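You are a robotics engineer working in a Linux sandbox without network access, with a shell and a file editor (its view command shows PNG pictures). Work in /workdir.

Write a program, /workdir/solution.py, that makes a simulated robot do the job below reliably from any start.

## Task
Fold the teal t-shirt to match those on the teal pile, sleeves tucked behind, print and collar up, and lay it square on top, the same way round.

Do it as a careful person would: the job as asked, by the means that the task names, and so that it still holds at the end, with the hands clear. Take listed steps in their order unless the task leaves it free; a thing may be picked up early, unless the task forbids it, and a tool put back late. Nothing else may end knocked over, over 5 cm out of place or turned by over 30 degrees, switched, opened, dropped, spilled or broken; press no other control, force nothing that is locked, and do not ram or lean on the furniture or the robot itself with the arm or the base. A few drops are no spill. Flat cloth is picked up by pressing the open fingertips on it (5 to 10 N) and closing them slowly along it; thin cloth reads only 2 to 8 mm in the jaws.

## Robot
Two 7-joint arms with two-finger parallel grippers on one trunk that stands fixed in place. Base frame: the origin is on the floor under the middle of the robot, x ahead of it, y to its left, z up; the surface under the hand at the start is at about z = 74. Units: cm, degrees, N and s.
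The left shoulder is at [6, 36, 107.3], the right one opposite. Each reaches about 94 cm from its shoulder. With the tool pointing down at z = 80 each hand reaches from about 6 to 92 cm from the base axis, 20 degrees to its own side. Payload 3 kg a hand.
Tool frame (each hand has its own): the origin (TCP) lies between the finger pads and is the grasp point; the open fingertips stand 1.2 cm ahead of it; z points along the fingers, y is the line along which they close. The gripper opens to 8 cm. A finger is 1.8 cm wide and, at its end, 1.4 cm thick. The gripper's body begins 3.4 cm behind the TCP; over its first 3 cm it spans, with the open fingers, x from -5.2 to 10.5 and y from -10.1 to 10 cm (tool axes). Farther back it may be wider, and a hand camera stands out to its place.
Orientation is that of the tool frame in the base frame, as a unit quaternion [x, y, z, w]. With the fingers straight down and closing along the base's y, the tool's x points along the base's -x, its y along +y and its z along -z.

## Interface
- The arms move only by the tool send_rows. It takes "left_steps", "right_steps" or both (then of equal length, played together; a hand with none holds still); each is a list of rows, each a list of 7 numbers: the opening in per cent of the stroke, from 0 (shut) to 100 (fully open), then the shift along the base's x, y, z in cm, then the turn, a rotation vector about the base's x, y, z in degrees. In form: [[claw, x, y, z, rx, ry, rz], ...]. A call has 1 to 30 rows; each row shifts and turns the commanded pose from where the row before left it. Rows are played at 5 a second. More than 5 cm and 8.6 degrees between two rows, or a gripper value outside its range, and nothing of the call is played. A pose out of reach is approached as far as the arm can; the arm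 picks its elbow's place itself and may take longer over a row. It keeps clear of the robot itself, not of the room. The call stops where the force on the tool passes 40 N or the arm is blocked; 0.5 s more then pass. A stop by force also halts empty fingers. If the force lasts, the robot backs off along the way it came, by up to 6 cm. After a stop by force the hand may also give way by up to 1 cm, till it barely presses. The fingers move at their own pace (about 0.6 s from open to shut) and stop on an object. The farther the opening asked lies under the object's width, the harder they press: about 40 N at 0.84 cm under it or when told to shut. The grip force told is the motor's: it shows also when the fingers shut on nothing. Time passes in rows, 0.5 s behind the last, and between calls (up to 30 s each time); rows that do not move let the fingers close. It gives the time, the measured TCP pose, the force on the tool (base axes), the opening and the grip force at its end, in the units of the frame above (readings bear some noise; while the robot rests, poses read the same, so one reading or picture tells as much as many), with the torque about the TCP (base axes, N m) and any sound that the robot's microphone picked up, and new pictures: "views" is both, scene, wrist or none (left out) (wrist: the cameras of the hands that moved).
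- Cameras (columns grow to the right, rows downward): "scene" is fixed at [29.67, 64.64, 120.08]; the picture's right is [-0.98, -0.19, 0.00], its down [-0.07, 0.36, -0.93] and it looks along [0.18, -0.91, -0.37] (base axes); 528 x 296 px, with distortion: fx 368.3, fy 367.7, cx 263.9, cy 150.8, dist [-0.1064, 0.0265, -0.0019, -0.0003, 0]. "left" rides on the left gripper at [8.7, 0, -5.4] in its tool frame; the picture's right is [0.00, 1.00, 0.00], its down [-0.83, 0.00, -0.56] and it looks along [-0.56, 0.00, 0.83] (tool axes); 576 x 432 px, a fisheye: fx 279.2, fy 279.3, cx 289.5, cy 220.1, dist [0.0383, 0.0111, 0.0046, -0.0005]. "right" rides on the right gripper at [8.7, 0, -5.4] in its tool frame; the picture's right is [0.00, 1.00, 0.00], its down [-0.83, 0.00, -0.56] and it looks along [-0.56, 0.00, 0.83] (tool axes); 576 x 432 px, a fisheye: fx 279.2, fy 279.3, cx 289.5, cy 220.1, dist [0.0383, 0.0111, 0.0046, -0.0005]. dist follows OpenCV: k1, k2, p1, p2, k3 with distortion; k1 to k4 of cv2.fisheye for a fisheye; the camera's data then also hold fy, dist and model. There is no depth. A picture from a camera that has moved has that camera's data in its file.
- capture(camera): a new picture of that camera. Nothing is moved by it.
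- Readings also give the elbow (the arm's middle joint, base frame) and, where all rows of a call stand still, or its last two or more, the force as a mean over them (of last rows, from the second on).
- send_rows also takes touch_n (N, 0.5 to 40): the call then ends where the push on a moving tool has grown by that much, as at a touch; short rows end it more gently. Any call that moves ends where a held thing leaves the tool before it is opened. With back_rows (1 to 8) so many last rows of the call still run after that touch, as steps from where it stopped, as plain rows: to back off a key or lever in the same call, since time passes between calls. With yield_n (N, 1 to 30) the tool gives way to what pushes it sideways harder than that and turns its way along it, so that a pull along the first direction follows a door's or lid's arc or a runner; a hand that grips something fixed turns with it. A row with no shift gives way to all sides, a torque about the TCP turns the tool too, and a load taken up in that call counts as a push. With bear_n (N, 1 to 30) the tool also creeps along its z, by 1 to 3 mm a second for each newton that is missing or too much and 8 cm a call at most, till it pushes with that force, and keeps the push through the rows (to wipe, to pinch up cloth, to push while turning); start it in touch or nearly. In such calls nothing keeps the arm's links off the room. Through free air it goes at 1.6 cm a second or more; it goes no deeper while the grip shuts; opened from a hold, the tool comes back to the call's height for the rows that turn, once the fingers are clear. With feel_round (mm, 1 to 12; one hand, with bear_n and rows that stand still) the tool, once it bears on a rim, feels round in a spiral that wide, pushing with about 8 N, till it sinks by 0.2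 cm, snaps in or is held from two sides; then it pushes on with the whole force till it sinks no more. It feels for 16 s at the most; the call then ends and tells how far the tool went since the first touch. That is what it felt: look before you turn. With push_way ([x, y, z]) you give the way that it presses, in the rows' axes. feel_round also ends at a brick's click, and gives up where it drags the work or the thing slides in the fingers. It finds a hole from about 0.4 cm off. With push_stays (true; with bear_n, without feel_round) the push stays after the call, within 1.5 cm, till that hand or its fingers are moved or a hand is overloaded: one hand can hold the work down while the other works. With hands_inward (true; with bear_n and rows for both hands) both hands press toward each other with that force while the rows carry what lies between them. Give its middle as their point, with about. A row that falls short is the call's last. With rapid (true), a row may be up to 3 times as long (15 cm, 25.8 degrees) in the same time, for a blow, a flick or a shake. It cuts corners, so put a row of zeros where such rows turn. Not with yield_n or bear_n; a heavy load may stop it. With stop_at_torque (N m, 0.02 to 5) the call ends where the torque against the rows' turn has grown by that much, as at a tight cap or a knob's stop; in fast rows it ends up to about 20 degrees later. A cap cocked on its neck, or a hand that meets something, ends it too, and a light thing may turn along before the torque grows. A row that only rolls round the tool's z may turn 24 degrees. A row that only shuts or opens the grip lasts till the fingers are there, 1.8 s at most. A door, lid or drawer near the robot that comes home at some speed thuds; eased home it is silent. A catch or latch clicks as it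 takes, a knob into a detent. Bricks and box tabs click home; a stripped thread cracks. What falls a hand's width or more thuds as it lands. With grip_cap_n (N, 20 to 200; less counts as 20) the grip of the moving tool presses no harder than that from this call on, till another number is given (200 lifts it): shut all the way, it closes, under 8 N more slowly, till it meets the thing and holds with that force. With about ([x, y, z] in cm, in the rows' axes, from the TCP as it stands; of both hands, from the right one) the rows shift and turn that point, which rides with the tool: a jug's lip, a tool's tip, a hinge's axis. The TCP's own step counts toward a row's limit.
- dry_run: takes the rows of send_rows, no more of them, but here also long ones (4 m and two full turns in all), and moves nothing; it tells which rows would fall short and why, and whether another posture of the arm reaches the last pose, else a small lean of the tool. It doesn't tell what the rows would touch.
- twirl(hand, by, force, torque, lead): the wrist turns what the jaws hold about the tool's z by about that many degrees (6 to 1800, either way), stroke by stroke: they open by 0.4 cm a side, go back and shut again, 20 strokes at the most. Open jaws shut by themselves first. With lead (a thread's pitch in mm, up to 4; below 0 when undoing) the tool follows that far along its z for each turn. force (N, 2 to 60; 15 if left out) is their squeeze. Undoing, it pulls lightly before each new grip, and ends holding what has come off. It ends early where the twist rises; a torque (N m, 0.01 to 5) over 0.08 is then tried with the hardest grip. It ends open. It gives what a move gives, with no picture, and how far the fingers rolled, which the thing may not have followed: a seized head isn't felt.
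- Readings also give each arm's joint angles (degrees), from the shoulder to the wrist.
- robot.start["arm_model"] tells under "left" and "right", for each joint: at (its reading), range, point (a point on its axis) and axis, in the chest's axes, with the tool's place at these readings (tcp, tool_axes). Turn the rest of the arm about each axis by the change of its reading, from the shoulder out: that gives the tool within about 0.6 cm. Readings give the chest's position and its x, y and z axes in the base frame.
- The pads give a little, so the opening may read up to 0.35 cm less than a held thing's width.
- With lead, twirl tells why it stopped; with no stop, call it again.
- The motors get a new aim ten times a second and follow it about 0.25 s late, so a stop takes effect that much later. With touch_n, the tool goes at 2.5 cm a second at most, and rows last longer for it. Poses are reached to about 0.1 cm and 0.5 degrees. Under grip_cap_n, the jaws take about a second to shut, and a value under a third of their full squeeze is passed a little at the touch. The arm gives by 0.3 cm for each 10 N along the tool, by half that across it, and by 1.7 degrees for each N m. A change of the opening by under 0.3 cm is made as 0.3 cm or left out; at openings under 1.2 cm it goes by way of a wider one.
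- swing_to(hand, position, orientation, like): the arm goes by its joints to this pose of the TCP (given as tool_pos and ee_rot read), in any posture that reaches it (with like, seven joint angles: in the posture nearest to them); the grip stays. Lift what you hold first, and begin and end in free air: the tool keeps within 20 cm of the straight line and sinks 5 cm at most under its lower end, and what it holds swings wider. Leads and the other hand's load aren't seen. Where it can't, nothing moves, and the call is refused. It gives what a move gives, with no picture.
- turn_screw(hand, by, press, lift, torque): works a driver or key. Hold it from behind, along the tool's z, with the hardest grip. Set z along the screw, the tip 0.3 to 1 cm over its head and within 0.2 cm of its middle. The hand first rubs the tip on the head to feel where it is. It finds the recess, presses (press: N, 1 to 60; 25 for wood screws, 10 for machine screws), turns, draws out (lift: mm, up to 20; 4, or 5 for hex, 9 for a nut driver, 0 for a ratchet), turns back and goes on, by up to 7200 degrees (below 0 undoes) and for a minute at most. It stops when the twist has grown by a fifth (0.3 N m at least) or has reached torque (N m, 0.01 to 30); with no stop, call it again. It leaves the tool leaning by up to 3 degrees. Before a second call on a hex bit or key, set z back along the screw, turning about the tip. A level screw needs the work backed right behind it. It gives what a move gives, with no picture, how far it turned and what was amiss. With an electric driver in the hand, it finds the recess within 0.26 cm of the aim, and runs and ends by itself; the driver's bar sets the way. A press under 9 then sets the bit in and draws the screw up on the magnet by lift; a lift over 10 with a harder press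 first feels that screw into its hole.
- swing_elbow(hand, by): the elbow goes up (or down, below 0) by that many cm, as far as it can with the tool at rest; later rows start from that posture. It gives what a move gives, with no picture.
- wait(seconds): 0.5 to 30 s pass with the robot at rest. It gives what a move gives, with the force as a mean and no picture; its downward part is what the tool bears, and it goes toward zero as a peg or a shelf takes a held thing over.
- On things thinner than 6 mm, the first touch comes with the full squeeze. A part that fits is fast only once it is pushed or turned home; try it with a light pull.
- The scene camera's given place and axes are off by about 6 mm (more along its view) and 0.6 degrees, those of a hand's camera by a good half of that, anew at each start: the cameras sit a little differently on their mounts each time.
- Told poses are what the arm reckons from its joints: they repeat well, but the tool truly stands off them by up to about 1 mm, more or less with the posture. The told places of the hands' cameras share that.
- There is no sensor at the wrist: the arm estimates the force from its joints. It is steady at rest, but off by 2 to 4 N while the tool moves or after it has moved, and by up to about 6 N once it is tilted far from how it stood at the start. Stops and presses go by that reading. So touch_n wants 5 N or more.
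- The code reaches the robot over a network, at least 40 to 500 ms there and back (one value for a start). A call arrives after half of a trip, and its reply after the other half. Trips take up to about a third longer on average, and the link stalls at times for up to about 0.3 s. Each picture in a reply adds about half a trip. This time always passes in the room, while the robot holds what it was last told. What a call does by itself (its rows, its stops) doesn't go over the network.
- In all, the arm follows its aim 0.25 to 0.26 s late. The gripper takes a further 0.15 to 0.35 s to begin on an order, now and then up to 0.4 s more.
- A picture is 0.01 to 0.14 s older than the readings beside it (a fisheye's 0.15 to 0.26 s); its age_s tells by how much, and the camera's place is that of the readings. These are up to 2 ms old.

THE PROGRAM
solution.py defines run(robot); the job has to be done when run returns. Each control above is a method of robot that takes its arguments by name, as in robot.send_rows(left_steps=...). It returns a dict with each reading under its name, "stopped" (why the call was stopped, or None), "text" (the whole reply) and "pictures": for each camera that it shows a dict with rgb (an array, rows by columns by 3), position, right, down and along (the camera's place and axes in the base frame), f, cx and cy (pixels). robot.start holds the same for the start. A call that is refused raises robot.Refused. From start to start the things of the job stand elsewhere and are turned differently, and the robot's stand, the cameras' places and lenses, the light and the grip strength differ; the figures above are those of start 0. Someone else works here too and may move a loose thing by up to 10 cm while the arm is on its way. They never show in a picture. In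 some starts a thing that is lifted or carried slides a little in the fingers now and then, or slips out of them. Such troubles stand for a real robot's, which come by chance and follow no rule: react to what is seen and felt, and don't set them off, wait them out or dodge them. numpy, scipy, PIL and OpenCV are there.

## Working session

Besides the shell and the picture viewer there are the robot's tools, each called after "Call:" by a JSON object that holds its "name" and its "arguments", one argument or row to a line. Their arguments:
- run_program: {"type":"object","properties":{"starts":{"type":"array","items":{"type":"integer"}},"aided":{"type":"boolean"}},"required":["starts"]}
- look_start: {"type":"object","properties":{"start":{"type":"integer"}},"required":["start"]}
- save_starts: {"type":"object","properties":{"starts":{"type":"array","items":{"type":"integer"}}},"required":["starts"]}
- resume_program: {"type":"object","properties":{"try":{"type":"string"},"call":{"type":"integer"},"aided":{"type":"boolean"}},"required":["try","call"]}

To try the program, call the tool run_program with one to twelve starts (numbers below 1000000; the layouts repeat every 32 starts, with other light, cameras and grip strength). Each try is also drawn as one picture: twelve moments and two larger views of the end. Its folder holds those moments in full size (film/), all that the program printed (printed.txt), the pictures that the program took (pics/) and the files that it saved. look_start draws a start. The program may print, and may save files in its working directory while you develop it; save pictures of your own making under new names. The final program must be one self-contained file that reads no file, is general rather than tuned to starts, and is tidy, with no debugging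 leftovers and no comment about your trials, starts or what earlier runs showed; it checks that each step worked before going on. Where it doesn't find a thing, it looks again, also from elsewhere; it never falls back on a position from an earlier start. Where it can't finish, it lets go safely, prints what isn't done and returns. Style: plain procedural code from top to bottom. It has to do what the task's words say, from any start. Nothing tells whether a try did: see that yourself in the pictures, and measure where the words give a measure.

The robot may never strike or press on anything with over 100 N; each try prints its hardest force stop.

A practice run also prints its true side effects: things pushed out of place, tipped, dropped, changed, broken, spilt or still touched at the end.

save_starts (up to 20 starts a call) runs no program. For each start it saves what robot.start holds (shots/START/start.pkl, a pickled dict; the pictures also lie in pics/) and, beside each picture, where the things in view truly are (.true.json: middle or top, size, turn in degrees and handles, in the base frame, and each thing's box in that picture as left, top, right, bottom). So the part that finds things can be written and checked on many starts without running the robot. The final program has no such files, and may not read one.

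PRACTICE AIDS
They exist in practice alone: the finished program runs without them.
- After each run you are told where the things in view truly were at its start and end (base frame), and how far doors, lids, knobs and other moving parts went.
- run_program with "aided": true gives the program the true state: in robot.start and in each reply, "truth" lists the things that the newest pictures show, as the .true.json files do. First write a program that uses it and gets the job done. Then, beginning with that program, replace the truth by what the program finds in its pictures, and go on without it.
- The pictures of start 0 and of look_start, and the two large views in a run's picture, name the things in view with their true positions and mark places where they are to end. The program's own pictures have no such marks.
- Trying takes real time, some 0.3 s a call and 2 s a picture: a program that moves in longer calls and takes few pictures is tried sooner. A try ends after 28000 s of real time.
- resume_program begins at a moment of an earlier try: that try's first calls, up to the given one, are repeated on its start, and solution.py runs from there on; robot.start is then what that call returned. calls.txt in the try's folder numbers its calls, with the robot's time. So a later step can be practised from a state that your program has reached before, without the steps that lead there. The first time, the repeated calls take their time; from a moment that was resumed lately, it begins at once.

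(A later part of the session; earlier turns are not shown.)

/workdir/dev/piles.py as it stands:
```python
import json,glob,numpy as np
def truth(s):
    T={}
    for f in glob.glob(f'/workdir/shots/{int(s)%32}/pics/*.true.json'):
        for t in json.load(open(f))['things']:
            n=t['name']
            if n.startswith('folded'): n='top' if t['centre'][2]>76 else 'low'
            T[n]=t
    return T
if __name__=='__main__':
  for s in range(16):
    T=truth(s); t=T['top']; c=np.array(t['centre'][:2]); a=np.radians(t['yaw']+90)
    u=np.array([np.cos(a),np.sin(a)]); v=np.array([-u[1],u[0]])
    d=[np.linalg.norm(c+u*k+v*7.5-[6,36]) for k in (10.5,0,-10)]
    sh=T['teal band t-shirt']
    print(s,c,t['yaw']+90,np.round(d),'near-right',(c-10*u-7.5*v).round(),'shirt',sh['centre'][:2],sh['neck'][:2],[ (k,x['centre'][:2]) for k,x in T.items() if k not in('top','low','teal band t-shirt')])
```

Call:
{"name": "run_program", "arguments": {
  "starts": [1032,2052,3099,4125,5133,6154,7169,8213,9218,10246,11279,12312]
}}

```text
start 1032: the program ran to its end; ended at 218 s after 63 calls; force stops 0; side effects: none; picture: runs/041_start1032/film.png
truly, at the start (base frame, cm): teal band t-shirt middle [54.3, 1.5, 74.2], its own corners (two of the hem, then the upper outer ends) [[28.6, -10.9, 74.2], [34.4, 21.9, 74.2], [70.0, 24.4, 74.3], [61.2, -25.3, 74.3]], the middle of its top edge [74.3, -2.0, 74.2], 100% lying open; folded teal t-shirt middle [42.8, -37.0, 77.1], turned -114.0 degrees; folded teal t-shirt middle [43.7, -36.6, 75.0], turned -117.0 degrees; cleaning caddy middle [45.5, 49.0, 75.3], turned -90.0 degrees
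truly, at the end (base frame, cm): teal band t-shirt middle [42.2, -36.6, 79.6], its own corners (two of the hem, then the upper outer ends) [[50.8, -36.6, 79.3], [48.2, -45.0, 78.9], [45.8, -33.7, 79.6], [43.9, -41.6, 79.2]], the middle of its top edge [51.8, -41.9, 78.6], 26% lying open; folded teal t-shirt middle [42.8, -37.0, 77.1], turned -114.0 degrees; folded teal t-shirt middle [43.7, -36.6, 75.0], turned -117.0 degrees

start 2052: the program ran to its end; ended at 207 s after 63 calls; force stops 0; side effects: none; picture: runs/041_start2052/film.png
truly, at the start (base frame, cm): teal band t-shirt middle [59.2, 11.0, 74.2], its own corners (two of the hem, then the upper outer ends) [[32.1, 2.1, 74.2], [42.1, 33.9, 74.2], [77.7, 31.7, 74.3], [62.6, -16.5, 74.3]], the middle of its top edge [78.5, 5.0, 74.2], 100% lying open; folded teal t-shirt middle [51.9, -34.7, 77.1], turned -106.0 degrees; folded teal t-shirt middle [52.9, -34.6, 75.0], turned -109.0 degrees; cleaning caddy middle [50.5, 54.0, 75.3], turned -90.0 degrees
truly, at the end (base frame, cm): teal band t-shirt middle [50.9, -34.0, 79.6], its own corners (two of the hem, then the upper outer ends) [[62.0, -34.9, 78.6], [58.3, -40.9, 79.1], [54.5, -30.6, 80.7], [46.9, -36.7, 79.4]], the middle of its top edge [60.5, -37.7, 78.3], 26% lying open; folded teal t-shirt middle [51.9, -34.7, 77.1], turned -106.0 degrees; folded teal t-shirt middle [52.9, -34.6, 75.0], turned -109.0 degrees

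start 3099: the program ran to its end; ended at 197 s after 64 calls; force stops 0; side effects: none; picture: runs/041_start3099/film.png
truly, at the start (base frame, cm): teal band t-shirt middle [53.6, 4.0, 74.2], its own corners (two of the hem, then the upper outer ends) [[35.7, -18.2, 74.2], [26.8, 13.9, 74.2], [58.0, 31.3, 74.3], [71.4, -17.3, 74.3]], the middle of its top edge [73.1, 9.3, 74.2], 100% lying open; folded teal t-shirt middle [42.8, -38.2, 77.1], turned -62.0 degrees; folded teal t-shirt middle [43.4, -37.7, 75.0], turned -65.0 degrees; cleaning caddy middle [45.6, 49.0, 75.3], turned -90.0 degrees
truly, at the end (base frame, cm): teal band t-shirt middle [42.4, -38.7, 79.5], its own corners (two of the hem, then the upper outer ends) [[49.2, -29.6, 78.7], [51.0, -37.4, 79.4], [40.3, -33.4, 80.2], [47.2, -41.6, 79.2]], the middle of its top edge [51.8, -33.3, 78.8], 27% lying open; folded teal t-shirt middle [42.8, -38.2, 77.1], turned -62.0 degrees; folded teal t-shirt middle [43.4, -37.7, 75.0], turned -65.0 degrees

start 4125: the program ran to its end; ended at 201 s after 66 calls; force stops 0; side effects: none; picture: runs/041_start4125/film.png
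truly, at the start (base frame, cm): teal band t-shirt middle [53.3, -0.4, 74.2], its own corners (two of the hem, then the upper outer ends) [[34.4, -21.8, 74.2], [27.0, 10.6, 74.2], [58.9, 26.7, 74.3], [70.1, -22.5, 74.3]], the middle of its top edge [73.1, 4.1, 74.2], 100% lying open; folded teal t-shirt middle [50.0, -45.9, 77.1], turned -111.0 degrees; folded teal t-shirt middle [50.9, -45.5, 75.0], turned -114.0 degrees; cleaning caddy middle [45.5, 44.0, 75.3], turned -90.0 degrees
truly, at the end (base frame, cm): teal band t-shirt middle [50.2, -45.7, 79.4], its own corners (two of the hem, then the upper outer ends) [[59.6, -47.3, 79.1], [57.4, -52.3, 79.1], [53.9, -41.9, 79.4], [49.9, -50.7, 79.1]], the middle of its top edge [59.2, -50.9, 78.8], 26% lying open; folded teal t-shirt middle [50.0, -45.9, 77.1], turned -111.0 degrees; folded teal t-shirt middle [50.9, -45.5, 75.0], turned -114.0 degrees

start 5133: the program ran to its end; ended at 221 s after 66 calls; force stops 0; side effects: none; picture: runs/041_start5133/film.png
truly, at the start (base frame, cm): teal band t-shirt middle [53.0, 0.6, 74.2], its own corners (two of the hem, then the upper outer ends) [[29.7, -15.8, 74.2], [30.1, 17.5, 74.2], [64.8, 25.7, 74.3], [64.2, -24.8, 74.3]], the middle of its top edge [73.3, 0.4, 74.2], 100% lying open; folded teal t-shirt middle [52.0, -49.8, 77.1], turned -80.0 degrees; folded teal t-shirt middle [53.1, -48.6, 75.0], turned -83.0 degrees; cleaning caddy middle [50.5, 44.0, 75.3], turned -90.0 degrees
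truly, at the end (base frame, cm): teal band t-shirt middle [51.6, -50.1, 79.4], its own corners (two of the hem, then the upper outer ends) [[60.1, -44.2, 79.1], [61.8, -51.5, 79.3], [52.0, -45.1, 79.6], [55.4, -53.7, 79.1]], the middle of its top edge [61.4, -48.7, 79.0], 26% lying open; folded teal t-shirt middle [52.0, -49.8, 77.1], turned -80.0 degrees; folded teal t-shirt middle [53.1, -48.6, 75.0], turned -83.0 degrees

start 6154: the program ran to its end; ended at 195 s after 64 calls; force stops 0; side effects: none; picture: runs/041_start6154/film.png
truly, at the start (base frame, cm): teal band t-shirt middle [53.9, 6.6, 74.2], its own corners (two of the hem, then the upper outer ends) [[27.7, -4.8, 74.2], [34.8, 27.8, 74.2], [70.5, 28.8, 74.3], [59.7, -20.5, 74.3]], the middle of its top edge [73.7, 2.3, 74.2], 100% lying open; folded teal t-shirt middle [38.8, -37.0, 77.1], turned -86.0 degrees; folded teal t-shirt middle [40.0, -36.3, 75.0], turned -89.0 degrees; cleaning caddy middle [45.5, 49.0, 75.3], turned -90.0 degrees
truly, at the end (base frame, cm): teal band t-shirt middle [38.5, -36.9, 79.4], its own corners (two of the hem, then the upper outer ends) [[47.6, -32.9, 79.1], [47.6, -39.7, 79.2], [40.0, -32.3, 79.6], [40.3, -42.1, 79.1]], the middle of its top edge [48.7, -37.0, 78.6], 27% lying open; folded teal t-shirt middle [38.8, -37.0, 77.1], turned -86.0 degrees; folded teal t-shirt middle [40.0, -36.3, 75.0], turned -89.0 degrees

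start 7169: the program ran to its end; ended at 205 s after 63 calls; force stops 0; side effects: none; picture: runs/041_start7169/film.png
truly, at the start (base frame, cm): teal band t-shirt middle [57.4, 4.4, 74.2], its own corners (two of the hem, then the upper outer ends) [[32.5, -9.5, 74.2], [36.3, 23.6, 74.2], [71.7, 28.2, 74.3], [66.0, -21.9, 74.3]], the middle of its top edge [77.6, 2.2, 74.2], 100% lying open; folded teal t-shirt middle [50.7, -40.5, 77.1], turned -65.0 degrees; cleaning caddy middle [45.5, 49.0, 75.3], turned -90.0 degrees; folded teal t-shirt middle [51.4, -39.9, 75.0], turned -67.0 degrees
truly, at the end (base frame, cm): teal band t-shirt middle [50.5, -40.9, 79.5], its own corners (two of the hem, then the upper outer ends) [[58.4, -34.7, 79.1], [60.7, -39.5, 79.2], [49.1, -36.0, 79.6], [54.5, -43.7, 79.1]], the middle of its top edge [60.6, -37.1, 80.1], 26% lying open; folded teal t-shirt middle [50.7, -40.5, 77.1], turned -65.0 degrees; folded teal t-shirt middle [51.4, -39.9, 75.0], turned -67.0 degrees

start 8213: the program ran to its end; ended at 198 s after 63 calls; force stops 0; side effects: none; picture: runs/041_start8213/film.png
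truly, at the start (base frame, cm): teal band t-shirt middle [56.4, 5.9, 74.2], its own corners (two of the hem, then the upper outer ends) [[34.0, -11.8, 74.2], [32.5, 21.4, 74.2], [66.7, 31.6, 74.3], [69.0, -18.8, 74.3]], the middle of its top edge [76.7, 6.8, 74.2], 100% lying open; folded teal t-shirt middle [47.8, -40.4, 77.1], turned -62.0 degrees; cleaning caddy middle [45.5, 49.0, 75.3], turned -90.0 degrees; folded teal t-shirt middle [48.4, -39.9, 75.0], turned -65.0 degrees
truly, at the end (base frame, cm): teal band t-shirt middle [47.8, -40.6, 79.5], its own corners (two of the hem, then the upper outer ends) [[55.6, -34.3, 79.4], [58.4, -39.0, 79.6], [46.4, -35.9, 79.6], [51.1, -45.0, 79.1]], the middle of its top edge [56.0, -35.5, 79.2], 26% lying open; folded teal t-shirt middle [47.8, -40.4, 77.1], turned -62.0 degrees; folded teal t-shirt middle [48.4, -39.9, 75.0], turned -65.0 degrees

start 9218: the program ran to its end; ended at 229 s after 78 calls; force stops 0; side effects: none; picture: runs/041_start9218/film.png
truly, at the start (base frame, cm): teal band t-shirt middle [54.9, 1.9, 74.2], its own corners (two of the hem, then the upper outer ends) [[29.5, -11.0, 74.2], [34.6, 21.9, 74.2], [70.1, 25.1, 74.3], [62.4, -24.8, 74.3]], the middle of its top edge [74.9, -1.2, 74.2], 100% lying open; folded teal t-shirt middle [44.0, -42.2, 77.1], turned -97.0 degrees; folded teal t-shirt middle [45.0, -42.6, 75.0], turned -99.0 degrees
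truly, at the end (base frame, cm): teal band t-shirt middle [43.1, -43.4, 79.3], its own corners (two of the hem, then the upper outer ends) [[54.1, -41.3, 79.1], [52.9, -47.7, 79.2], [45.2, -38.4, 79.4], [42.3, -47.5, 79.1]], the middle of its top edge [54.3, -44.9, 78.7], 27% lying open; folded teal t-shirt middle [44.0, -42.2, 77.1], turned -97.0 degrees; folded teal t-shirt middle [45.0, -42.6, 75.0], turned -99.0 degrees

start 10246: the program ran to its end; ended at 209 s after 62 calls; force stops 0; side effects: none; picture: runs/041_start10246/film.png
truly, at the start (base frame, cm): teal band t-shirt middle [48.8, 5.6, 74.2], its own corners (two of the hem, then the upper outer ends) [[25.1, -10.3, 74.2], [26.2, 23.0, 74.2], [61.1, 30.5, 74.3], [59.5, -20.0, 74.3]], the middle of its top edge [69.1, 5.0, 74.2], 100% lying open; folded teal t-shirt middle [52.2, -35.4, 77.1], turned -84.0 degrees; folded teal t-shirt middle [53.4, -34.6, 75.0], turned -87.0 degrees; cleaning caddy middle [45.5, 54.0, 75.3], turned -90.0 degrees
truly, at the end (base frame, cm): teal band t-shirt middle [51.6, -35.7, 79.3], its own corners (two of the hem, then the upper outer ends) [[59.8, -30.4, 79.2], [60.3, -38.0, 79.0], [52.3, -31.0, 79.5], [54.9, -39.8, 79.1]], the middle of its top edge [63.0, -35.7, 78.4], 28% lying open; folded teal t-shirt middle [52.3, -35.1, 77.1], turned -84.0 degrees; folded teal t-shirt middle [53.5, -34.3, 75.0], turned -86.0 degrees

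start 11279: the program ran to its end; ended at 206 s after 63 calls; force stops 0; side effects: none; picture: runs/041_start11279/film.png
truly, at the start (base frame, cm): teal band t-shirt middle [52.6, 9.0, 74.2], its own corners (two of the hem, then the upper outer ends) [[31.4, -10.0, 74.2], [27.8, 23.1, 74.2], [61.3, 35.3, 74.3], [66.7, -14.9, 74.3]], the middle of its top edge [72.8, 11.1, 74.2], 100% lying open; cleaning caddy middle [45.5, 54.0, 75.3], turned -90.0 degrees; folded teal t-shirt middle [44.1, -34.2, 77.1], turned -99.0 degrees; folded teal t-shirt middle [45.1, -34.6, 75.0], turned -101.0 degrees
truly, at the end (base frame, cm): teal band t-shirt middle [43.9, -34.2, 79.3], its own corners (two of the hem, then the upper outer ends) [[53.9, -33.3, 79.6], [51.6, -38.4, 79.0], [47.4, -29.3, 79.4], [45.8, -39.5, 79.1]], the middle of its top edge [54.7, -36.3, 78.3], 27% lying open; folded teal t-shirt middle [44.1, -34.2, 77.1], turned -99.0 degrees; folded teal t-shirt middle [45.1, -34.6, 75.0], turned -101.0 degrees

start 12312: the program ran to its end; ended at 188 s after 63 calls; force stops 0; side effects: none; picture: runs/041_start12312/film.png
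truly, at the start (base frame, cm): teal band t-shirt middle [56.8, -0.1, 74.2], its own corners (two of the hem, then the upper outer ends) [[35.4, -18.9, 74.2], [32.2, 14.2, 74.2], [65.8, 26.1, 74.3], [70.7, -24.1, 74.3]], the middle of its top edge [77.0, 1.8, 74.2], 100% lying open; folded teal t-shirt middle [47.3, -40.1, 77.1], turned -91.0 degrees; folded teal t-shirt middle [48.3, -39.9, 75.0], turned -94.0 degrees; cleaning caddy middle [45.5, 49.0, 75.3], turned -90.0 degrees
truly, at the end (base frame, cm): teal band t-shirt middle [47.0, -40.2, 79.4], its own corners (two of the hem, then the upper outer ends) [[56.4, -38.7, 79.3], [56.0, -45.0, 79.1], [49.2, -35.8, 79.7], [49.0, -45.2, 79.1]], the middle of its top edge [57.8, -41.1, 78.4], 26% lying open; folded teal t-shirt middle [47.3, -40.1, 77.1], turned -91.0 degrees; folded teal t-shirt middle [48.3, -39.9, 75.0], turned -94.0 degrees
```

```bash
cd /workdir/dev; python judge.py 041 1032 2052 3099 4125 5133 6154 7169 8213 9218 10246 11279 12312; for s in 1032 2052 3099 4125 5133 6154 7169 8213 9218 10246 11279 12312; do echo "== $s"; tail -n 6 ../runs/041_start$s/printed.txt; done
```

```text
1032 pile u -10.7..10.6 v -8.8..9.0 | end u -10.9..11.2 v -9.6..9.5 
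2052 pile u -11.2..10.1 v -9.0..8.9 | end u -11.1..10.1 v -9.2..10.0 
3099 pile u -10.6..10.4 v -8.5..9.2 | end u -10.3..10.9 v -9.8..9.6 
4125 pile u -10.7..10.5 v -8.9..8.9 | end u -10.5..11.7 v -9.2..10.0 
5133 pile u -11.1..10.5 v -8.9..9.2 | end u -11.0..11.2 v -9.4..9.3 
6154 pile u -10.5..10.8 v -8.9..8.8 | end u -10.2..11.6 v -9.7..9.1 
7169 pile u -10.2..10.7 v -9.1..8.7 | end u -10.3..11.4 v -9.7..8.2 
8213 pile u -10.4..11.0 v -8.5..9.5 | end u -10.3..10.8 v -9.2..9.3 
9218 pile u -10.7..10.4 v -9.2..8.6 | end u -10.7..11.1 v -10.9..8.1 
10246 pile u -10.9..10.4 v -8.9..8.9 | end u -10.6..10.9 v -10.2..9.2 
11279 pile u -10.5..10.7 v -8.7..9.0 | end u -9.9..11.8 v -9.1..9.2 
12312 pile u -10.7..10.8 v -9.1..9.0 | end u -10.6..11.7 v -9.9..9.7 
== 1032
== 2052
== 3099
== 4125
== 5133
== 6154
== 7169
== 8213
== 9218
== 10246
== 11279
== 12312
```

View /workdir/pics/m.png

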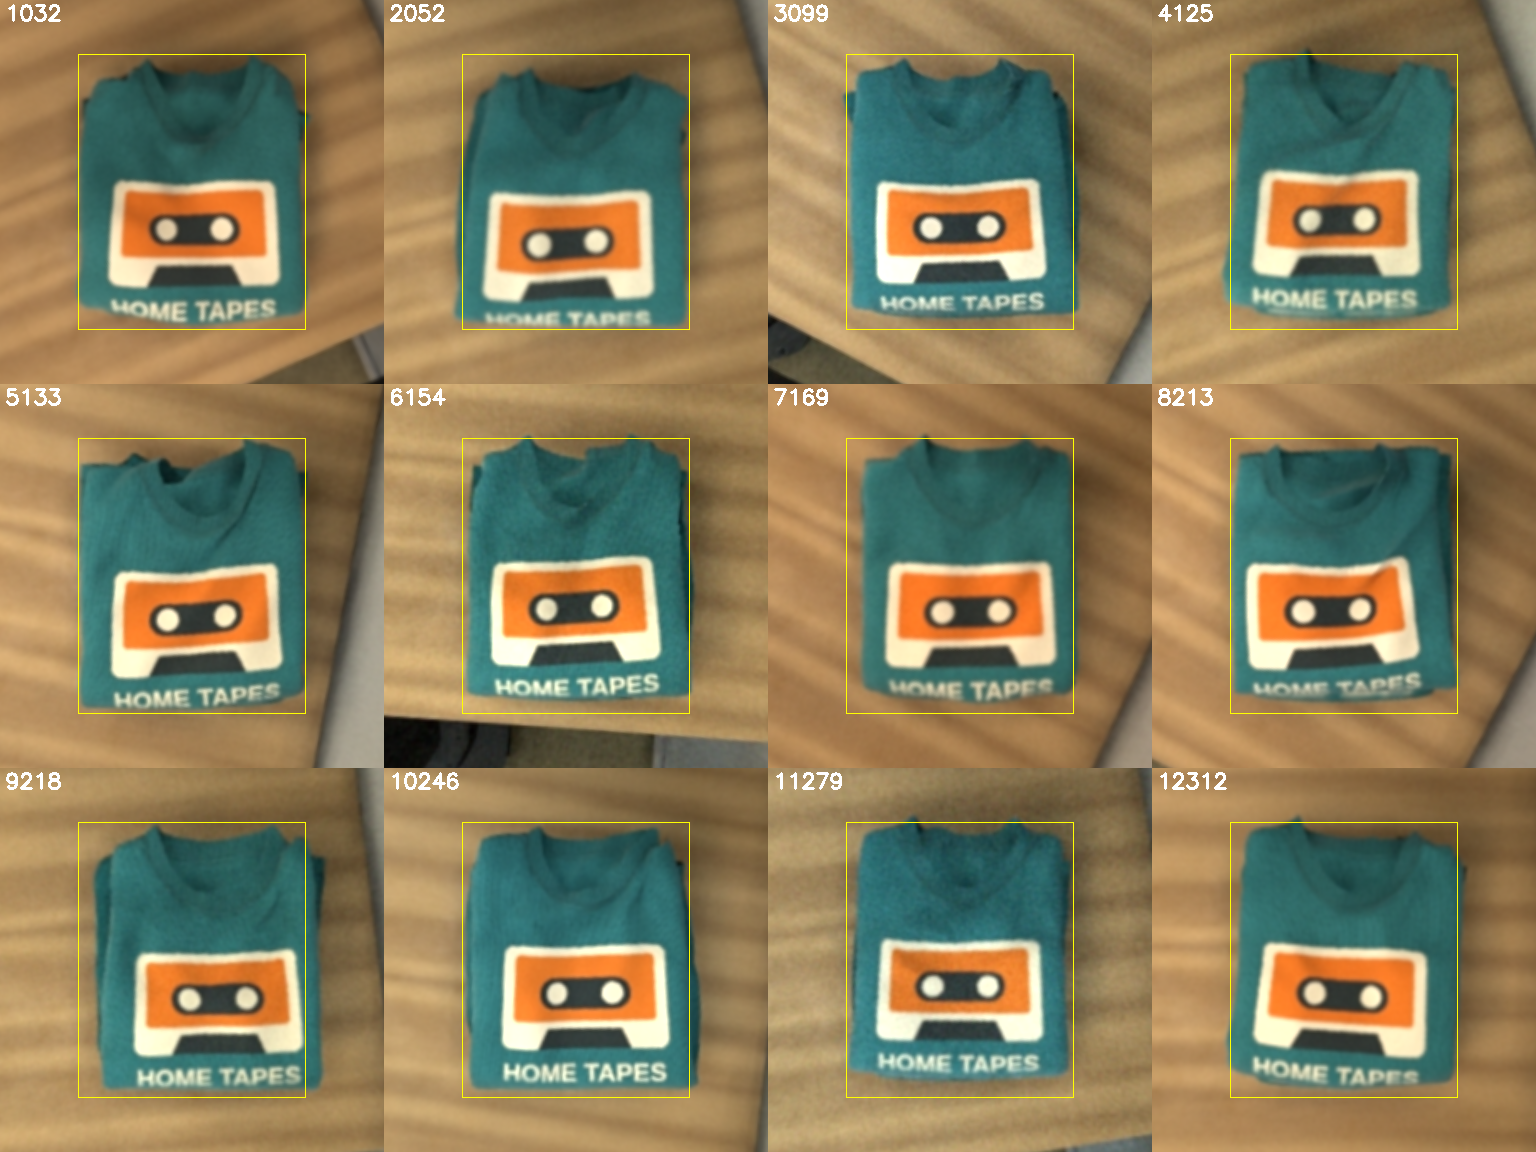

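View /workdir/runs/041_start9218/film.png

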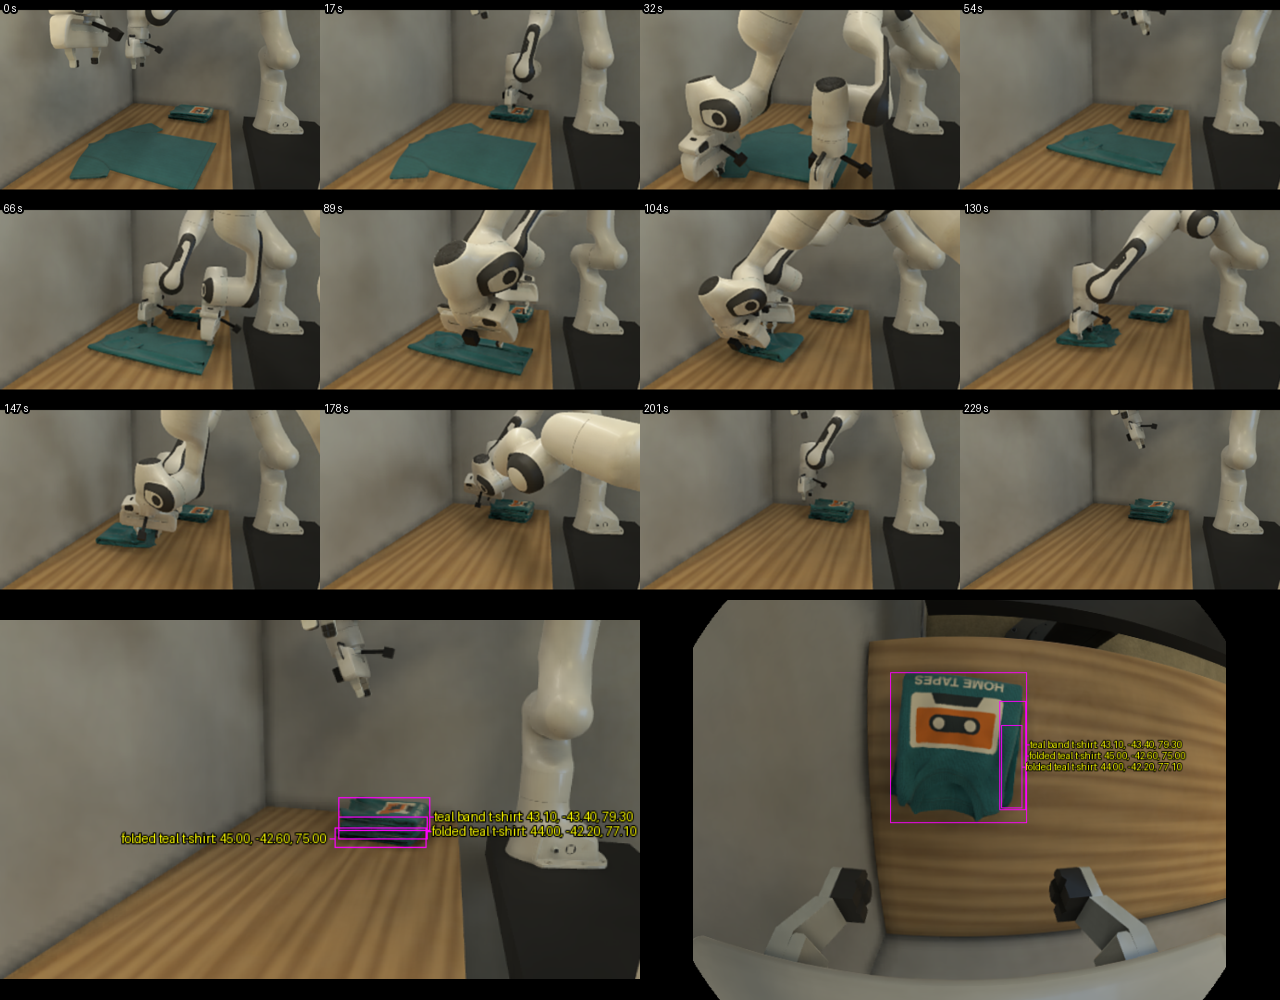

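View /workdir/runs/041_start5133/film.png

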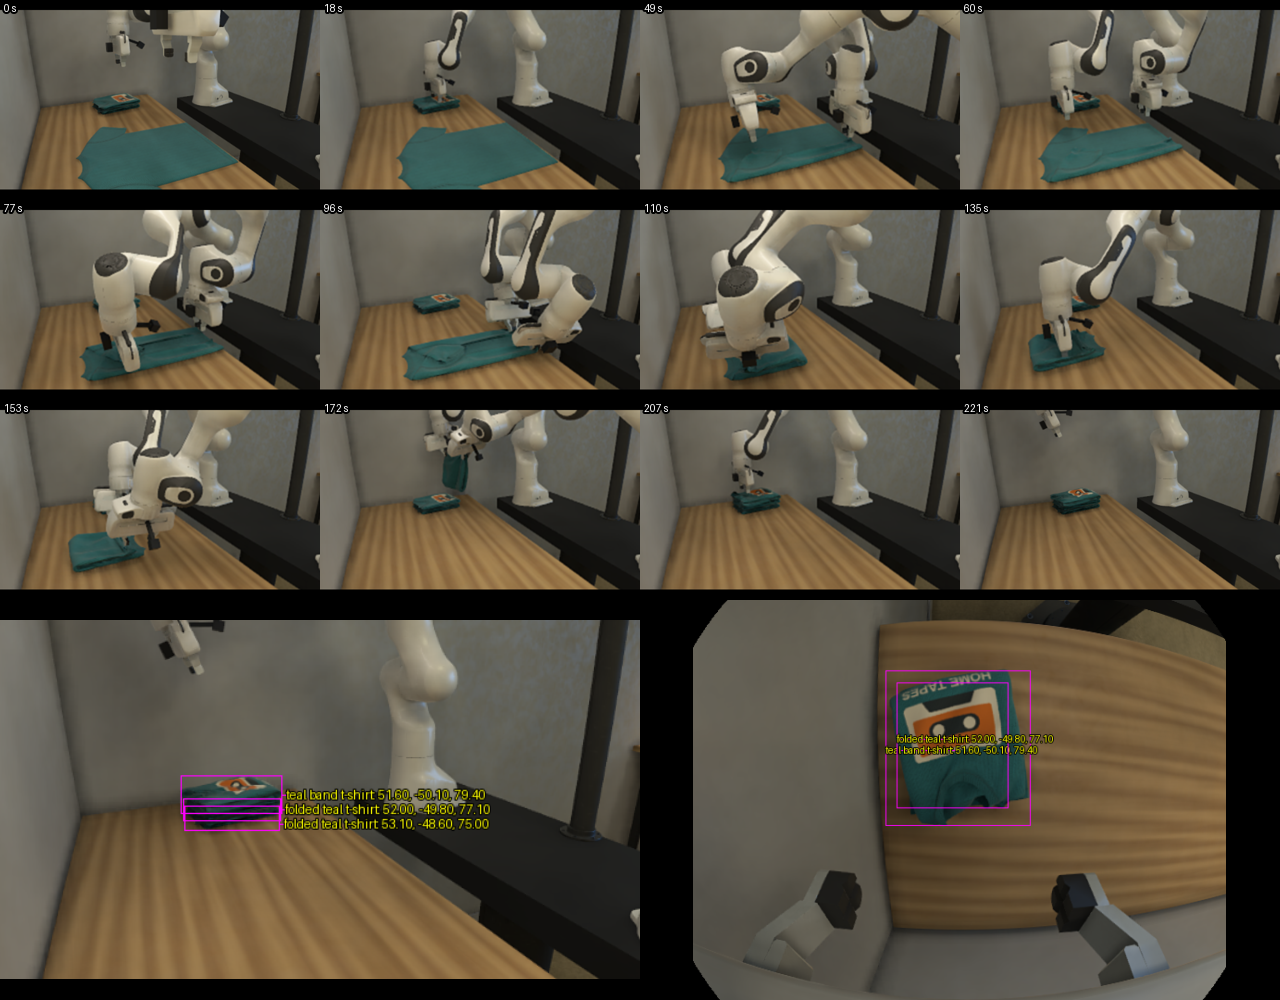

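```bash
cd /workdir; cat runs/041_start9218/calls.txt | cut -c1-150
```

```text
1 2.6 s send_rows
2 5.0 s send_rows
3 7.3 s send_rows
4 10.2 s send_rows
5 11.7 s send_rows
6 17.1 s send_rows
7 20.0 s send_rows
8 21.4 s send_rows
9 26.5 s send_rows
10 28.1 s send_rows
11 32.0 s send_rows
12 33.0 s send_rows
13 34.0 s send_rows
14 37.5 s send_rows
15 48.7 s send_rows
16 54.3 s send_rows
17 55.8 s send_rows
18 59.9 s send_rows
19 61.2 s send_rows
20 65.9 s send_rows
21 77.0 s send_rows
22 82.4 s send_rows
23 83.9 s send_rows
24 86.3 s swing_to
25 88.8 s swing_to
26 91.2 s send_rows
27 92.7 s send_rows
28 96.6 s send_rows
29 97.9 s send_rows
30 104.2 s send_rows
31 106.9 s send_rows
32 109.0 s send_rows
33 111.2 s swing_to
34 113.2 s swing_to
35 114.7 s send_rows
36 116.6 s send_rows
37 121.0 s swing_to
38 122.5 s send_rows
39 124.6 s send_rows
40 130.5 s send_rows
41 132.2 s send_rows
42 134.6 s swing_to
43 136.9 s send_rows
44 139.2 s send_rows
45 142.4 s swing_to
46 145.3 s swing_to
47 147.4 s send_rows
48 149.0 s send_rows
49 153.6 s send_rows
50 156.9 s send_rows
51 159.9 s send_rows
52 166.4 s send_rows
53 171.9 s send_rows
54 172.8 s send_rows
55 178.1 s send_rows
56 180.4 s send_rows
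57 183.3 s swing_to
58 186.2 s swing_to
59 188.3 s send_rows
60 191.0 s send_rows
61 194.7 s send_rows
62 195.8 s send_rows
63 197.5 s send_rows
64 201.2 s send_rows
65 202.3 s send_rows
66 204.8 s send_rows
67 207.1 s send_rows
68 208.4 s send_rows
69 210.5 s send_rows
70 212.2 s send_rows
71 213.9 s send_rows
72 216.2 s send_rows
73 218.3 s send_rows
74 219.6 s send_rows
75 221.7 s send_rows
76 223.4 s send_rows
77 225.8 s send_rows
78 228.9 s send_rows
```

```bash
cd /workdir; cat solution.py | head -420
```

```text
"""Folds the teal t-shirt like those on the teal pile and lays it on top.

The shirt lies print down. Its sides and sleeves are folded in and its hem is folded up to the
shoulders. The packet is turned round on the table and lifted by shoulders and hem together. Its
crease is set on the pile's near edge and its collar drawn to the far edge, which brings the print
up. Last, the collar is brushed flat and the shirt is squared up with the pile.

A pose is [x, y, z of the fingertips, yaw, pitch, roll, opening], in cm and degrees.
A frame lies on a garment: u runs from its hem or crease towards the collar, v to the left.
"""
from contextlib import suppress

import cv2
import numpy as np
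from scipy.spatial import cKDTree
from scipy.spatial.transform import Rotation

TABLE = 74.0
FINGERTIP = 1.2
HANDS = ('left', 'right')
SIDE = {'left': 1, 'right': -1}
DOWN = Rotation.from_quat([0, 1, 0, 0])
LOOKOUT = {'left': np.array([46., 12, 119, 0, 15, 0, 8]), 'right': np.array([46., -32, 116, 0, 15, 0, 8])}
SPAN = (21.8, 70.6)         # least and greatest distance from shoulder to wrist
CELL = 0.15                 # size of a top view's pixel
GRID = np.stack(np.meshgrid(np.arange(8, 100, CELL), np.arange(-76, 52, CELL)), -1)

# A pinch is the opening, the gap from the cloth's edge to the outer finger, and the cloth's step there.
CORNER_PINCH = (3.0, 0.6, 0.3)
SLEEVE_PINCH = (3.0, 0.3, 0.3)
HEM_PINCH = (3.5, 0.7, 0.5)
PINCH_FORCE = 10
HEM_SETBACK = 6.7           # keeps the hem behind the collar, with the cloth that the crease takes up
CARRY_PITCH = {'left': -18, 'right': 15}
RELEASE_HEIGHT = 2.9        # fingertips that leave the pile lower than this drag the shirt along
COLLAR_STROKE = ((15.3, 3.5), (17.5, 2.5), (23.3, 1.8))     # u, and height above the pile
WELL_PLACED = (1.5, 1.3, 6.5)                               # offsets from the pile: u, v, turn
STILL_SQUARE = (2.2, 2.2, 9)

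readings = {}
aim = {}


class Trouble(Exception):
    """A step did not work."""


# ---------------------------------------------------------------- moving

def attitude(pose):
    return Rotation.from_euler('ZYX', pose[3:6], degrees=True) * DOWN


def tcp(pose):
    return pose[:3] - attitude(pose).apply([0, 0, FINGERTIP])


def changed(pose, shift=(0, 0, 0), opening=None):
    return np.r_[pose[:3] + shift, pose[3:6], pose[6] if opening is None else opening]


def note(reply):
    """Keeps the readings of a reply and the poses that they give."""
    readings.update(reply)
    for hand in HANDS:
        turn = Rotation.from_quat(readings[hand + '_ee_rot'])
        angles = (turn * DOWN.inv()).as_euler('ZYX', degrees=True)
        old = aim.get(hand, LOOKOUT[hand])
        angles[0] = old[3] + (angles[0] - old[3] + 180) % 360 - 180
        aim[hand] = np.r_[readings[hand + '_tool_pos'] + turn.apply([0, 0, FINGERTIP]), angles, old[6]]
    if reply.get('stopped'):
        raise Trouble(reply['stopped'])
    return reply.get('pictures')


def play(robot, paths, views=None, **options):
    """Sends one row for each pose of the hands' paths. For pictures the hands first come to rest."""
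    paths = {hand: path + path[-1:] * (3 if views else 0) for hand, path in paths.items()}
    count = len(next(iter(paths.values())))
    for first in range(0, count, 30):
        for hand, path in paths.items():
            rows = options[hand + '_steps'] = []
            for pose in path[first:first + 30]:
                turn = (attitude(pose) * attitude(aim[hand]).inv()).as_rotvec(degrees=True)
                rows.append(np.r_[np.clip(pose[6] * 12.5, 0, 100), tcp(pose) - tcp(aim[hand]), turn].tolist())
                aim[hand] = pose
        if views and first + 30 >= count:
            options['views'] = views
        goals = dict(aim)
        pictures = note(robot.send_rows(**options))
        for hand in paths:
            if np.linalg.norm((aim[hand] - goals[hand])[:2 if 'bear_n' in options else 3]) > 2:
                raise Trouble('the %s hand fell short of its goal' % hand)
    return pictures


def move(robot, plans, step=4.0, views=None):
    """Takes the hands together through their lists of poses, along straight lines."""
    paths = {hand: [aim[hand]] for hand in plans}
    for goals in zip(*plans.values()):
        legs = [(path, path[-1], goal) for path, goal in zip(paths.values(), goals)]
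        count = 1 + int(max(max(np.linalg.norm(tcp(b) - tcp(a)) / step, np.linalg.norm((b - a)[3:6]) / 7) for _, a, b in legs))
        for path, a, b in legs:
            path += [changed(a + (b - a) * k / count, opening=b[6]) for k in range(1, count + 1)]
    return play(robot, {hand: path[1:] for hand, path in paths.items()}, views)


def take_posture(robot, hand, pose, joints):
    reply = robot.swing_to(hand=hand, position=tcp(pose).tolist(), orientation=attitude(pose).as_quat().tolist(), like=joints)
    aim[hand] = pose
    note(reply)


def withdraw(robot, *hands):
    """Takes the hands from free air to their lookouts, with the elbows upright again."""
    for hand in hands:
        take_posture(robot, hand, LOOKOUT[hand], [8, -12, 4, 115, 0, 92, 12])


def arc(start, end, rise, count):
    """Half an ellipse from one pose to another; a rise of 1 makes it a half circle."""
    path = []
    for t in np.linspace(0, np.pi, count + 1)[1:]:
        pose = start + (end - start) * (1 - np.cos(t)) / 2
        pose[2] = start[2] + (end - start)[2] * t / np.pi + rise * np.linalg.norm((end - start)[:2]) / 2 * np.sin(t)
        path.append(pose)
    return path


def stretch(hand, pose):
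    """The distance from shoulder to wrist that a pose needs."""
    along = attitude(pose).apply([0, 0, 1])
    d = tcp(pose) - 20.7 * along - [6, 36 * SIDE[hand], 107.3]
    return np.hypot(d @ along, np.linalg.norm(np.cross(d, along)) - 8.8)


def within_reach(hand, pose, *leans):
    """Changes the pose by steps of those leans (yaw, pitch, roll) till the arm can take it."""
    steps = [sign * np.r_[0, 0, 0, lean, 0] for lean in leans for sign in (1, -1)]
    for _ in range(30):
        if stretch(hand, pose) > SPAN[1]:
            pose = min((pose + step for step in steps), key=lambda p: stretch(hand, p))
    return pose


# ---------------------------------------------------------------- seeing

def axes(angle):
    c, s = np.cos(np.radians(angle)), np.sin(np.radians(angle))
    return np.array([[c, s], [-s, c]])


def way(frame, u, v):
    return np.r_[np.array([u, v]) @ axes(frame['angle']), 0]


def at(frame, u, v, z):
    return np.r_[frame['origin'], z] + way(frame, u, v)


def middle(frame, z=0):
    return at(frame, frame['length'] / 2, 0, z)


def local(frame, points):
    return (points[..., :2] - frame['origin']) @ axes(frame['angle']).T


def cells(points):
    return np.round((points[..., :2] - GRID[0, 0]) / CELL).astype(np.int32)


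def inside(outline):
    return cv2.fillPoly(np.zeros(GRID.shape[:2], np.uint8), [cells(outline)], 1) > 0


def top_view(picture, z, grid=GRID):
    """What a hand's camera shows at the grid's points on the level z."""
    d = np.dstack([grid, np.full(grid.shape[:2], z)]) - picture['position']
    x, y = d @ picture['right'], d @ picture['down']
    r = np.hypot(x, y) + 1e-9
    t = np.arctan2(r, d @ picture['along'])
    scale = t * np.polyval([*picture['dist'][::-1], 1], t * t) / r
    columns, rows = picture['cx'] + picture['f'] * x * scale, picture['cy'] + picture['fy'] * y * scale
    smooth = cv2.GaussianBlur(picture['rgb'].astype(np.float32), (0, 0), 0.7)
    return cv2.remap(smooth, columns.astype(np.float32), rows.astype(np.float32), cv2.INTER_LINEAR)


def tealness(image):
    cool = (image[..., 1] + image[..., 2]) / 2
    return (cool - image[..., 0]) / (cool + image[..., 0] + 8)


def teal_outlines(picture, z):
    """The outlines of the teal things that are large enough to be shirts, the largest first."""
    image = top_view(picture, z)
    teal = tealness(image)
    green = (image[..., 1] - image[..., 2]) / (image[..., 1] + image[..., 2] + 8)
    cloth, wood = teal > 0.18, teal < -0.08
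    if not cloth.any() or not wood.any():
        return []
    mask = (teal > 0.55 * np.median(teal[cloth]) + 0.45 * np.median(teal[wood])) & (green < np.median(green[cloth]) + 0.1)
    mask = cv2.morphologyEx(mask.astype(np.uint8), cv2.MORPH_OPEN, np.ones((3, 3), np.uint8))
    contours = cv2.findContours(mask, cv2.RETR_EXTERNAL, cv2.CHAIN_APPROX_NONE)[0]
    outlines = [GRID[c[:, 0, 1], c[:, 0, 0]].astype(np.float32) for c in contours]
    return sorted((o for o in outlines if cv2.contourArea(o) > 100), key=cv2.contourArea, reverse=True)


def fit_frame(outline, angle, part=(0.1, 0.8), share=0.5):
    """Fits a frame to an outline's sides over that part of its length; u runs along the
    right side for a share of 0, along the left one for 1."""
    points = GRID[inside(outline)]
    weights = np.array([share, 1 - share])
    for _ in range(4):
        p = points @ axes(angle).T
        u = p[:, 0].min() + np.ptp(p[:, 0]) * np.linspace(*part, 24)
        cuts = [p[abs(p[:, 0] - a) < CELL, 1] for a in u]
        sides = np.array([[cut.max(), cut.min()] for cut in cuts])
        slopes = np.median(sides[8:] - sides[:-8], axis=0) / (u[8] - u[0])
        angle += np.degrees(np.arctan(slopes @ weights))
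    left, right = np.median(sides, axis=0)
    start = np.median([p[abs(p[:, 1] - v) < CELL, 0].min() for v in right + (left - right) * np.linspace(0.1, 0.9, 17)])
    origin = np.array([start, weights @ [left, right]]) @ axes(angle)
    return dict(origin=origin, angle=angle, width=left - right, length=p[:, 0].max() - start, outline=outline)


def shirt_angle(outline):
    """An open shirt is symmetric, and its sleeves lie nearer to the collar than to the hem."""
    p = outline[::4] - GRID[inside(outline)].mean(0)
    tree = cKDTree(p)
    angle = min(range(180), key=lambda a: tree.query((p @ axes(a).T * [1, -1]) @ axes(a))[0].mean())
    p = p @ axes(angle).T
    return angle if p[np.argmax(abs(p[:, 1])), 0] > 0 else angle - 180


def box_angle(outline, guess):
    return guess + (cv2.minAreaRect(outline)[2] - guess + 45) % 90 - 45


def side_at(frame, u, side):
    p = local(frame, frame['outline'])
    return side * np.max(side * p[abs(p[:, 0] - u) < 0.5, 1])


def find_walls(picture):
    """Where the wood ends: x at the wall behind the table, y at the wall to its right."""
    teal = tealness(top_view(picture, TABLE))
    xs, ys = GRID[0, :, 0], GRID[:, 0, 1]
    ahead = abs(ys - picture['position'][1]) < 12
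    wood = teal < 0.7 * np.percentile(teal[ahead][:, (xs > 45) & (xs < 75)], 15)
    back = xs[wood[ahead].mean(0) > 0.4].max()
    return back, ys[wood[:, (xs > back - 22) & (xs < back - 8)].mean(1) > 0.5].min()


def tealness_over(picture, frame, z, us, vs):
    """The tealness on the level z over those ranges of a frame, in steps of 0.2 cm."""
    patch = np.dstack(np.meshgrid(np.arange(*us, 0.2), np.arange(*vs, 0.2)))
    return tealness(top_view(picture, z, frame['origin'] + patch @ axes(frame['angle'])))


def print_offset(picture, pile, z, first, last):
    """How far a print on the level z is shifted (u, v) and turned from where the pile's print
    was seen between those values of u; infinite if there is none."""
    known = tealness_over(pile['picture'], pile, pile['top'] - 0.7, (first, last), (-8, 8))
    reach = (last - first) / 2 + 6
    best, offset = 0.6, np.full(3, np.inf)
    for turn in np.arange(-21, 22, 1.5):
        frame = dict(origin=at(pile, (first + last) / 2, 0, 0)[:2], angle=pile['angle'] + turn)
        seen = tealness_over(picture, frame, z, (-reach, reach), (-14, 14))
        _, score, _, place = cv2.minMaxLoc(cv2.matchTemplate(seen, known, cv2.TM_CCOEFF_NORMED))
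        if score > best:
            best, offset = score, np.r_[(np.array(place) * 0.2 - 6) @ axes(turn), turn]
    return offset


def offset_seen(picture, outline, point):
    """How far the cloth round a point of its outline lies from there; None if it is gone."""
    half, search = 40, 20
    i, j = cells(point)
    clear_of_fingers = dict(picture, rgb=picture['rgb'][:int(picture['cy']) + 70])
    image = top_view(clear_of_fingers, point[2], GRID[j - half:j + half + 1, i - half:i + half + 1])
    teal = tealness(image)
    seen = (teal > 0.15).astype(np.float32) - (teal < 0.06) * (image.max(-1) > 25)
    expected = np.pad(inside(outline), search)[j - half:j + half + 2 * search + 1, i - half:i + half + 2 * search + 1]
    score = cv2.matchTemplate(expected.astype(np.float32) * 2 - 1, seen, cv2.TM_CCORR) / (abs(seen).sum() + 1)
    _, best, _, place = cv2.minMaxLoc(score - 0.002 * abs(np.mgrid[-search:search + 1, -search:search + 1]).sum(0))
    shift = search - np.array(place)
    return np.r_[shift * CELL, 0] if best > 0.82 and abs(shift).max() < search else None


def look_at_shirt(robot, z, last=None):
    """The outline of the shirt: the one nearest to where it was last, or the largest."""
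    for shift in ([0, 0, 0], [-4, -8, 4], [4, 10, 4]):
        outlines = teal_outlines(move(robot, {'left': [changed(LOOKOUT['left'], shift)]}, views='wrist')['left'], z)
        if last is not None:
            outlines = [o for o in outlines if np.linalg.norm(o.mean(0) - last[:2]) < 25]
            outlines.sort(key=lambda o: np.linalg.norm(o.mean(0) - last[:2]))
        if outlines and cv2.contourArea(outlines[0]) > 280:
            return outlines[0]
    raise Trouble('the shirt is not to be seen')


def look_at_pile(robot, point, wall, top):
    """Looks from straight above the pile; gives its frame, with the picture."""
    for shift in ([0, 0, 0], [0, 4, 8], [6, 8, 12]):
        above = np.r_[point[0] + 6, max(point[1], wall + 13), top + 30, 0, 22, 0, 8]
        picture = move(robot, {'right': [changed(above, shift)]}, views='wrist')['right']
        for outline in sorted(teal_outlines(picture, top - 0.8), key=lambda o: o[:, 1].mean())[:1]:
            hull = cv2.convexHull(outline)[:, 0]
            if 280 < cv2.contourArea(hull) < 900:
                return dict(fit_frame(hull, box_angle(hull, 0)), picture=picture)
    raise Trouble('the pile is not to be seen')


def pile_height(pile, aside):
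    """The level on which a picture from aside agrees best with the pile's own about the print."""
    def agreement(z):
        views = [tealness_over(p, pile, z, (2, pile['length'] - 4), (-6, 6)).ravel() for p in (pile['picture'], aside)]
        return np.corrcoef(views)[0, 1]
    return max(np.arange(TABLE + 1, TABLE + 14, 0.2), key=agreement)


def on_pile(pile, u, v, z, turn=0):
    """The pose of the open right hand at that height above the pile, off the wall."""
    pose = np.r_[at(pile, u, v, pile['top'] + z), pile['angle'] + turn, 0, 0, 8]
    pose[1] = max(pose[1], pile['wall'] + 11.5)
    return pose


def feel_pile(robot, pile):
    """Refines the pile's height, as seen, by touching it with the open fingertips."""
    top = on_pile(pile, pile['length'] / 2, 0, 0)
    move(robot, {'right': [changed(top, [0, 0, 10]), changed(top, [0, 0, 3])]})
    with suppress(Trouble):
        move(robot, {'right': [changed(top, [0, 0, 0.9])]}, step=0.6)
        play(robot, {'right': [changed(top, [0, 0, z]) for z in np.linspace(0.8, -1.3, 30)]}, touch_n=6)
    pile['top'] += np.clip(aim['right'][2] + 0.3 - pile['top'], -0.8, 0.8)
    move(robot, {'right': [changed(aim['right'], [0, 0, 10]), LOOKOUT['right']]})


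def survey(robot):
    """Finds the walls and the pile, with its height."""
    first = move(robot, {hand: [LOOKOUT[hand]] for hand in HANDS}, views='wrist')['right']
    back, wall = find_walls(first)
    outlines = teal_outlines(first, TABLE + 3)
    point = min((o.mean(0) for o in outlines), key=lambda p: p[1], default=LOOKOUT['right'])
    pile = look_at_pile(robot, point, wall, TABLE + 4)
    aside = move(robot, {'right': [changed(aim['right'], [0, 14, 0])]}, views='wrist')['right']
    pile.update(top=pile_height(pile, aside) + 0.7, back=back, wall=wall)
    feel_pile(robot, pile)
    return pile


# ---------------------------------------------------------------- holding cloth

def holds(hand):
    return 0.08 < readings[hand + '_grip_width'] < 2.6


def pinch(robot, poses, outward, steps):
    """Presses the open fingertips down and draws the outer one to the inner one. The hand
    rolls so that the outer finger stays lower by the cloth's step."""
    move(robot, {hand: [changed(pose, [0, 0, 2.5]), changed(pose, [0, 0, 0.7])] for hand, pose in poses.items()}, step=2)
    count = max(5, round(max(pose[6] for pose in poses.values()) / 0.65))
    paths = {}
    for hand, pose in poses.items():
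        paths[hand] = [aim[hand]] * 7
        for k in range(1, count + 3):
            shut, followed = min(k / count, 1), min((k - 1) / count, 1)
            row = changed(aim[hand], -closing_line(pose[3], outward) * (pose[6] / 2 - 0.15) * followed, pose[6] * (1 - shut))
            row[5] += np.clip(roll_for(pose[3], outward, steps[hand], pose[6] * (1 - followed)) - pose[5], -3, 3)
            paths[hand].append(row)
    try:
        play(robot, paths, bear_n=PINCH_FORCE, push_way=[0, 0, -1])
    except Trouble:
        play(robot, {hand: [changed(aim[hand], opening=0)] * 3 for hand in poses})


def closing_line(yaw, outward):
    """The way from the inner finger to the outer one."""
    line = np.r_[axes(yaw)[1], 0]
    return line * np.sign(line @ outward)


def roll_for(yaw, outward, step, opening):
    return -np.sign(outward[:2] @ axes(yaw)[1]) * np.degrees(step / (opening + 2.8))


def grasp(robot, outline, spots, outward):
    """Takes the cloth by its edge. A spot is the point on the edge, yaw, pitch and the pinch's
    three measures. Gives the offsets at which a close look found the spots."""
    poses, hovers = {}, {}
    for hand, (point, yaw, pitch, opening, gap, step) in spots.items():
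        centre = point + closing_line(yaw, outward) * (gap - opening / 2)
        pose = np.r_[centre, yaw, pitch, roll_for(yaw, outward, step, opening), opening]
        poses[hand] = within_reach(hand, pose, (2, 0, 0), (0, 1, 0))
        hovers[hand] = changed(poses[hand], attitude(poses[hand]).apply([0, 0, -4.5]))
    pictures = move(robot, {hand: [changed(pose, [0, 0, 5]), pose] for hand, pose in hovers.items()}, views='wrist')
    offsets = {hand: offset_seen(pictures[hand], outline, spots[hand][0]) for hand in spots}
    if any(offset is None for offset in offsets.values()):
        raise Trouble('the shirt no longer lies where it was seen')
    if np.linalg.norm(np.ptp([pose[:2] for pose in poses.values()], axis=0)) < 20:
        offsets = dict.fromkeys(spots, np.mean(list(offsets.values()), axis=0))
    poses = {hand: changed(pose, offsets[hand]) for hand, pose in poses.items()}
    for inward in (0.0, 0.3, 0.8, 1.0):
        poses = {hand: changed(pose, -outward * inward, pose[6] + inward) for hand, pose in poses.items()}
        pinch(robot, poses, outward, {hand: spots[hand][5] for hand in poses})
        poses = {hand: pose for hand, pose in poses.items() if not holds(hand)}
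        if not poses:
            return offsets
        move(robot, {hand: [changed(aim[hand], [0, 0, 2.5])] for hand in poses})
    raise Trouble('the cloth gives no hold')


def let_go(robot):
    """Lowers whatever is held, opens the hands and takes them back to their lookouts."""
    holding = [hand for hand in HANDS if holds(hand) and aim[hand][6] == 0]
    if holding:
        drop = max(0, min(aim[hand][2] - TABLE - (12 if aim[hand][1] < -18 else 3) for hand in holding))
        with suppress(Trouble):
```

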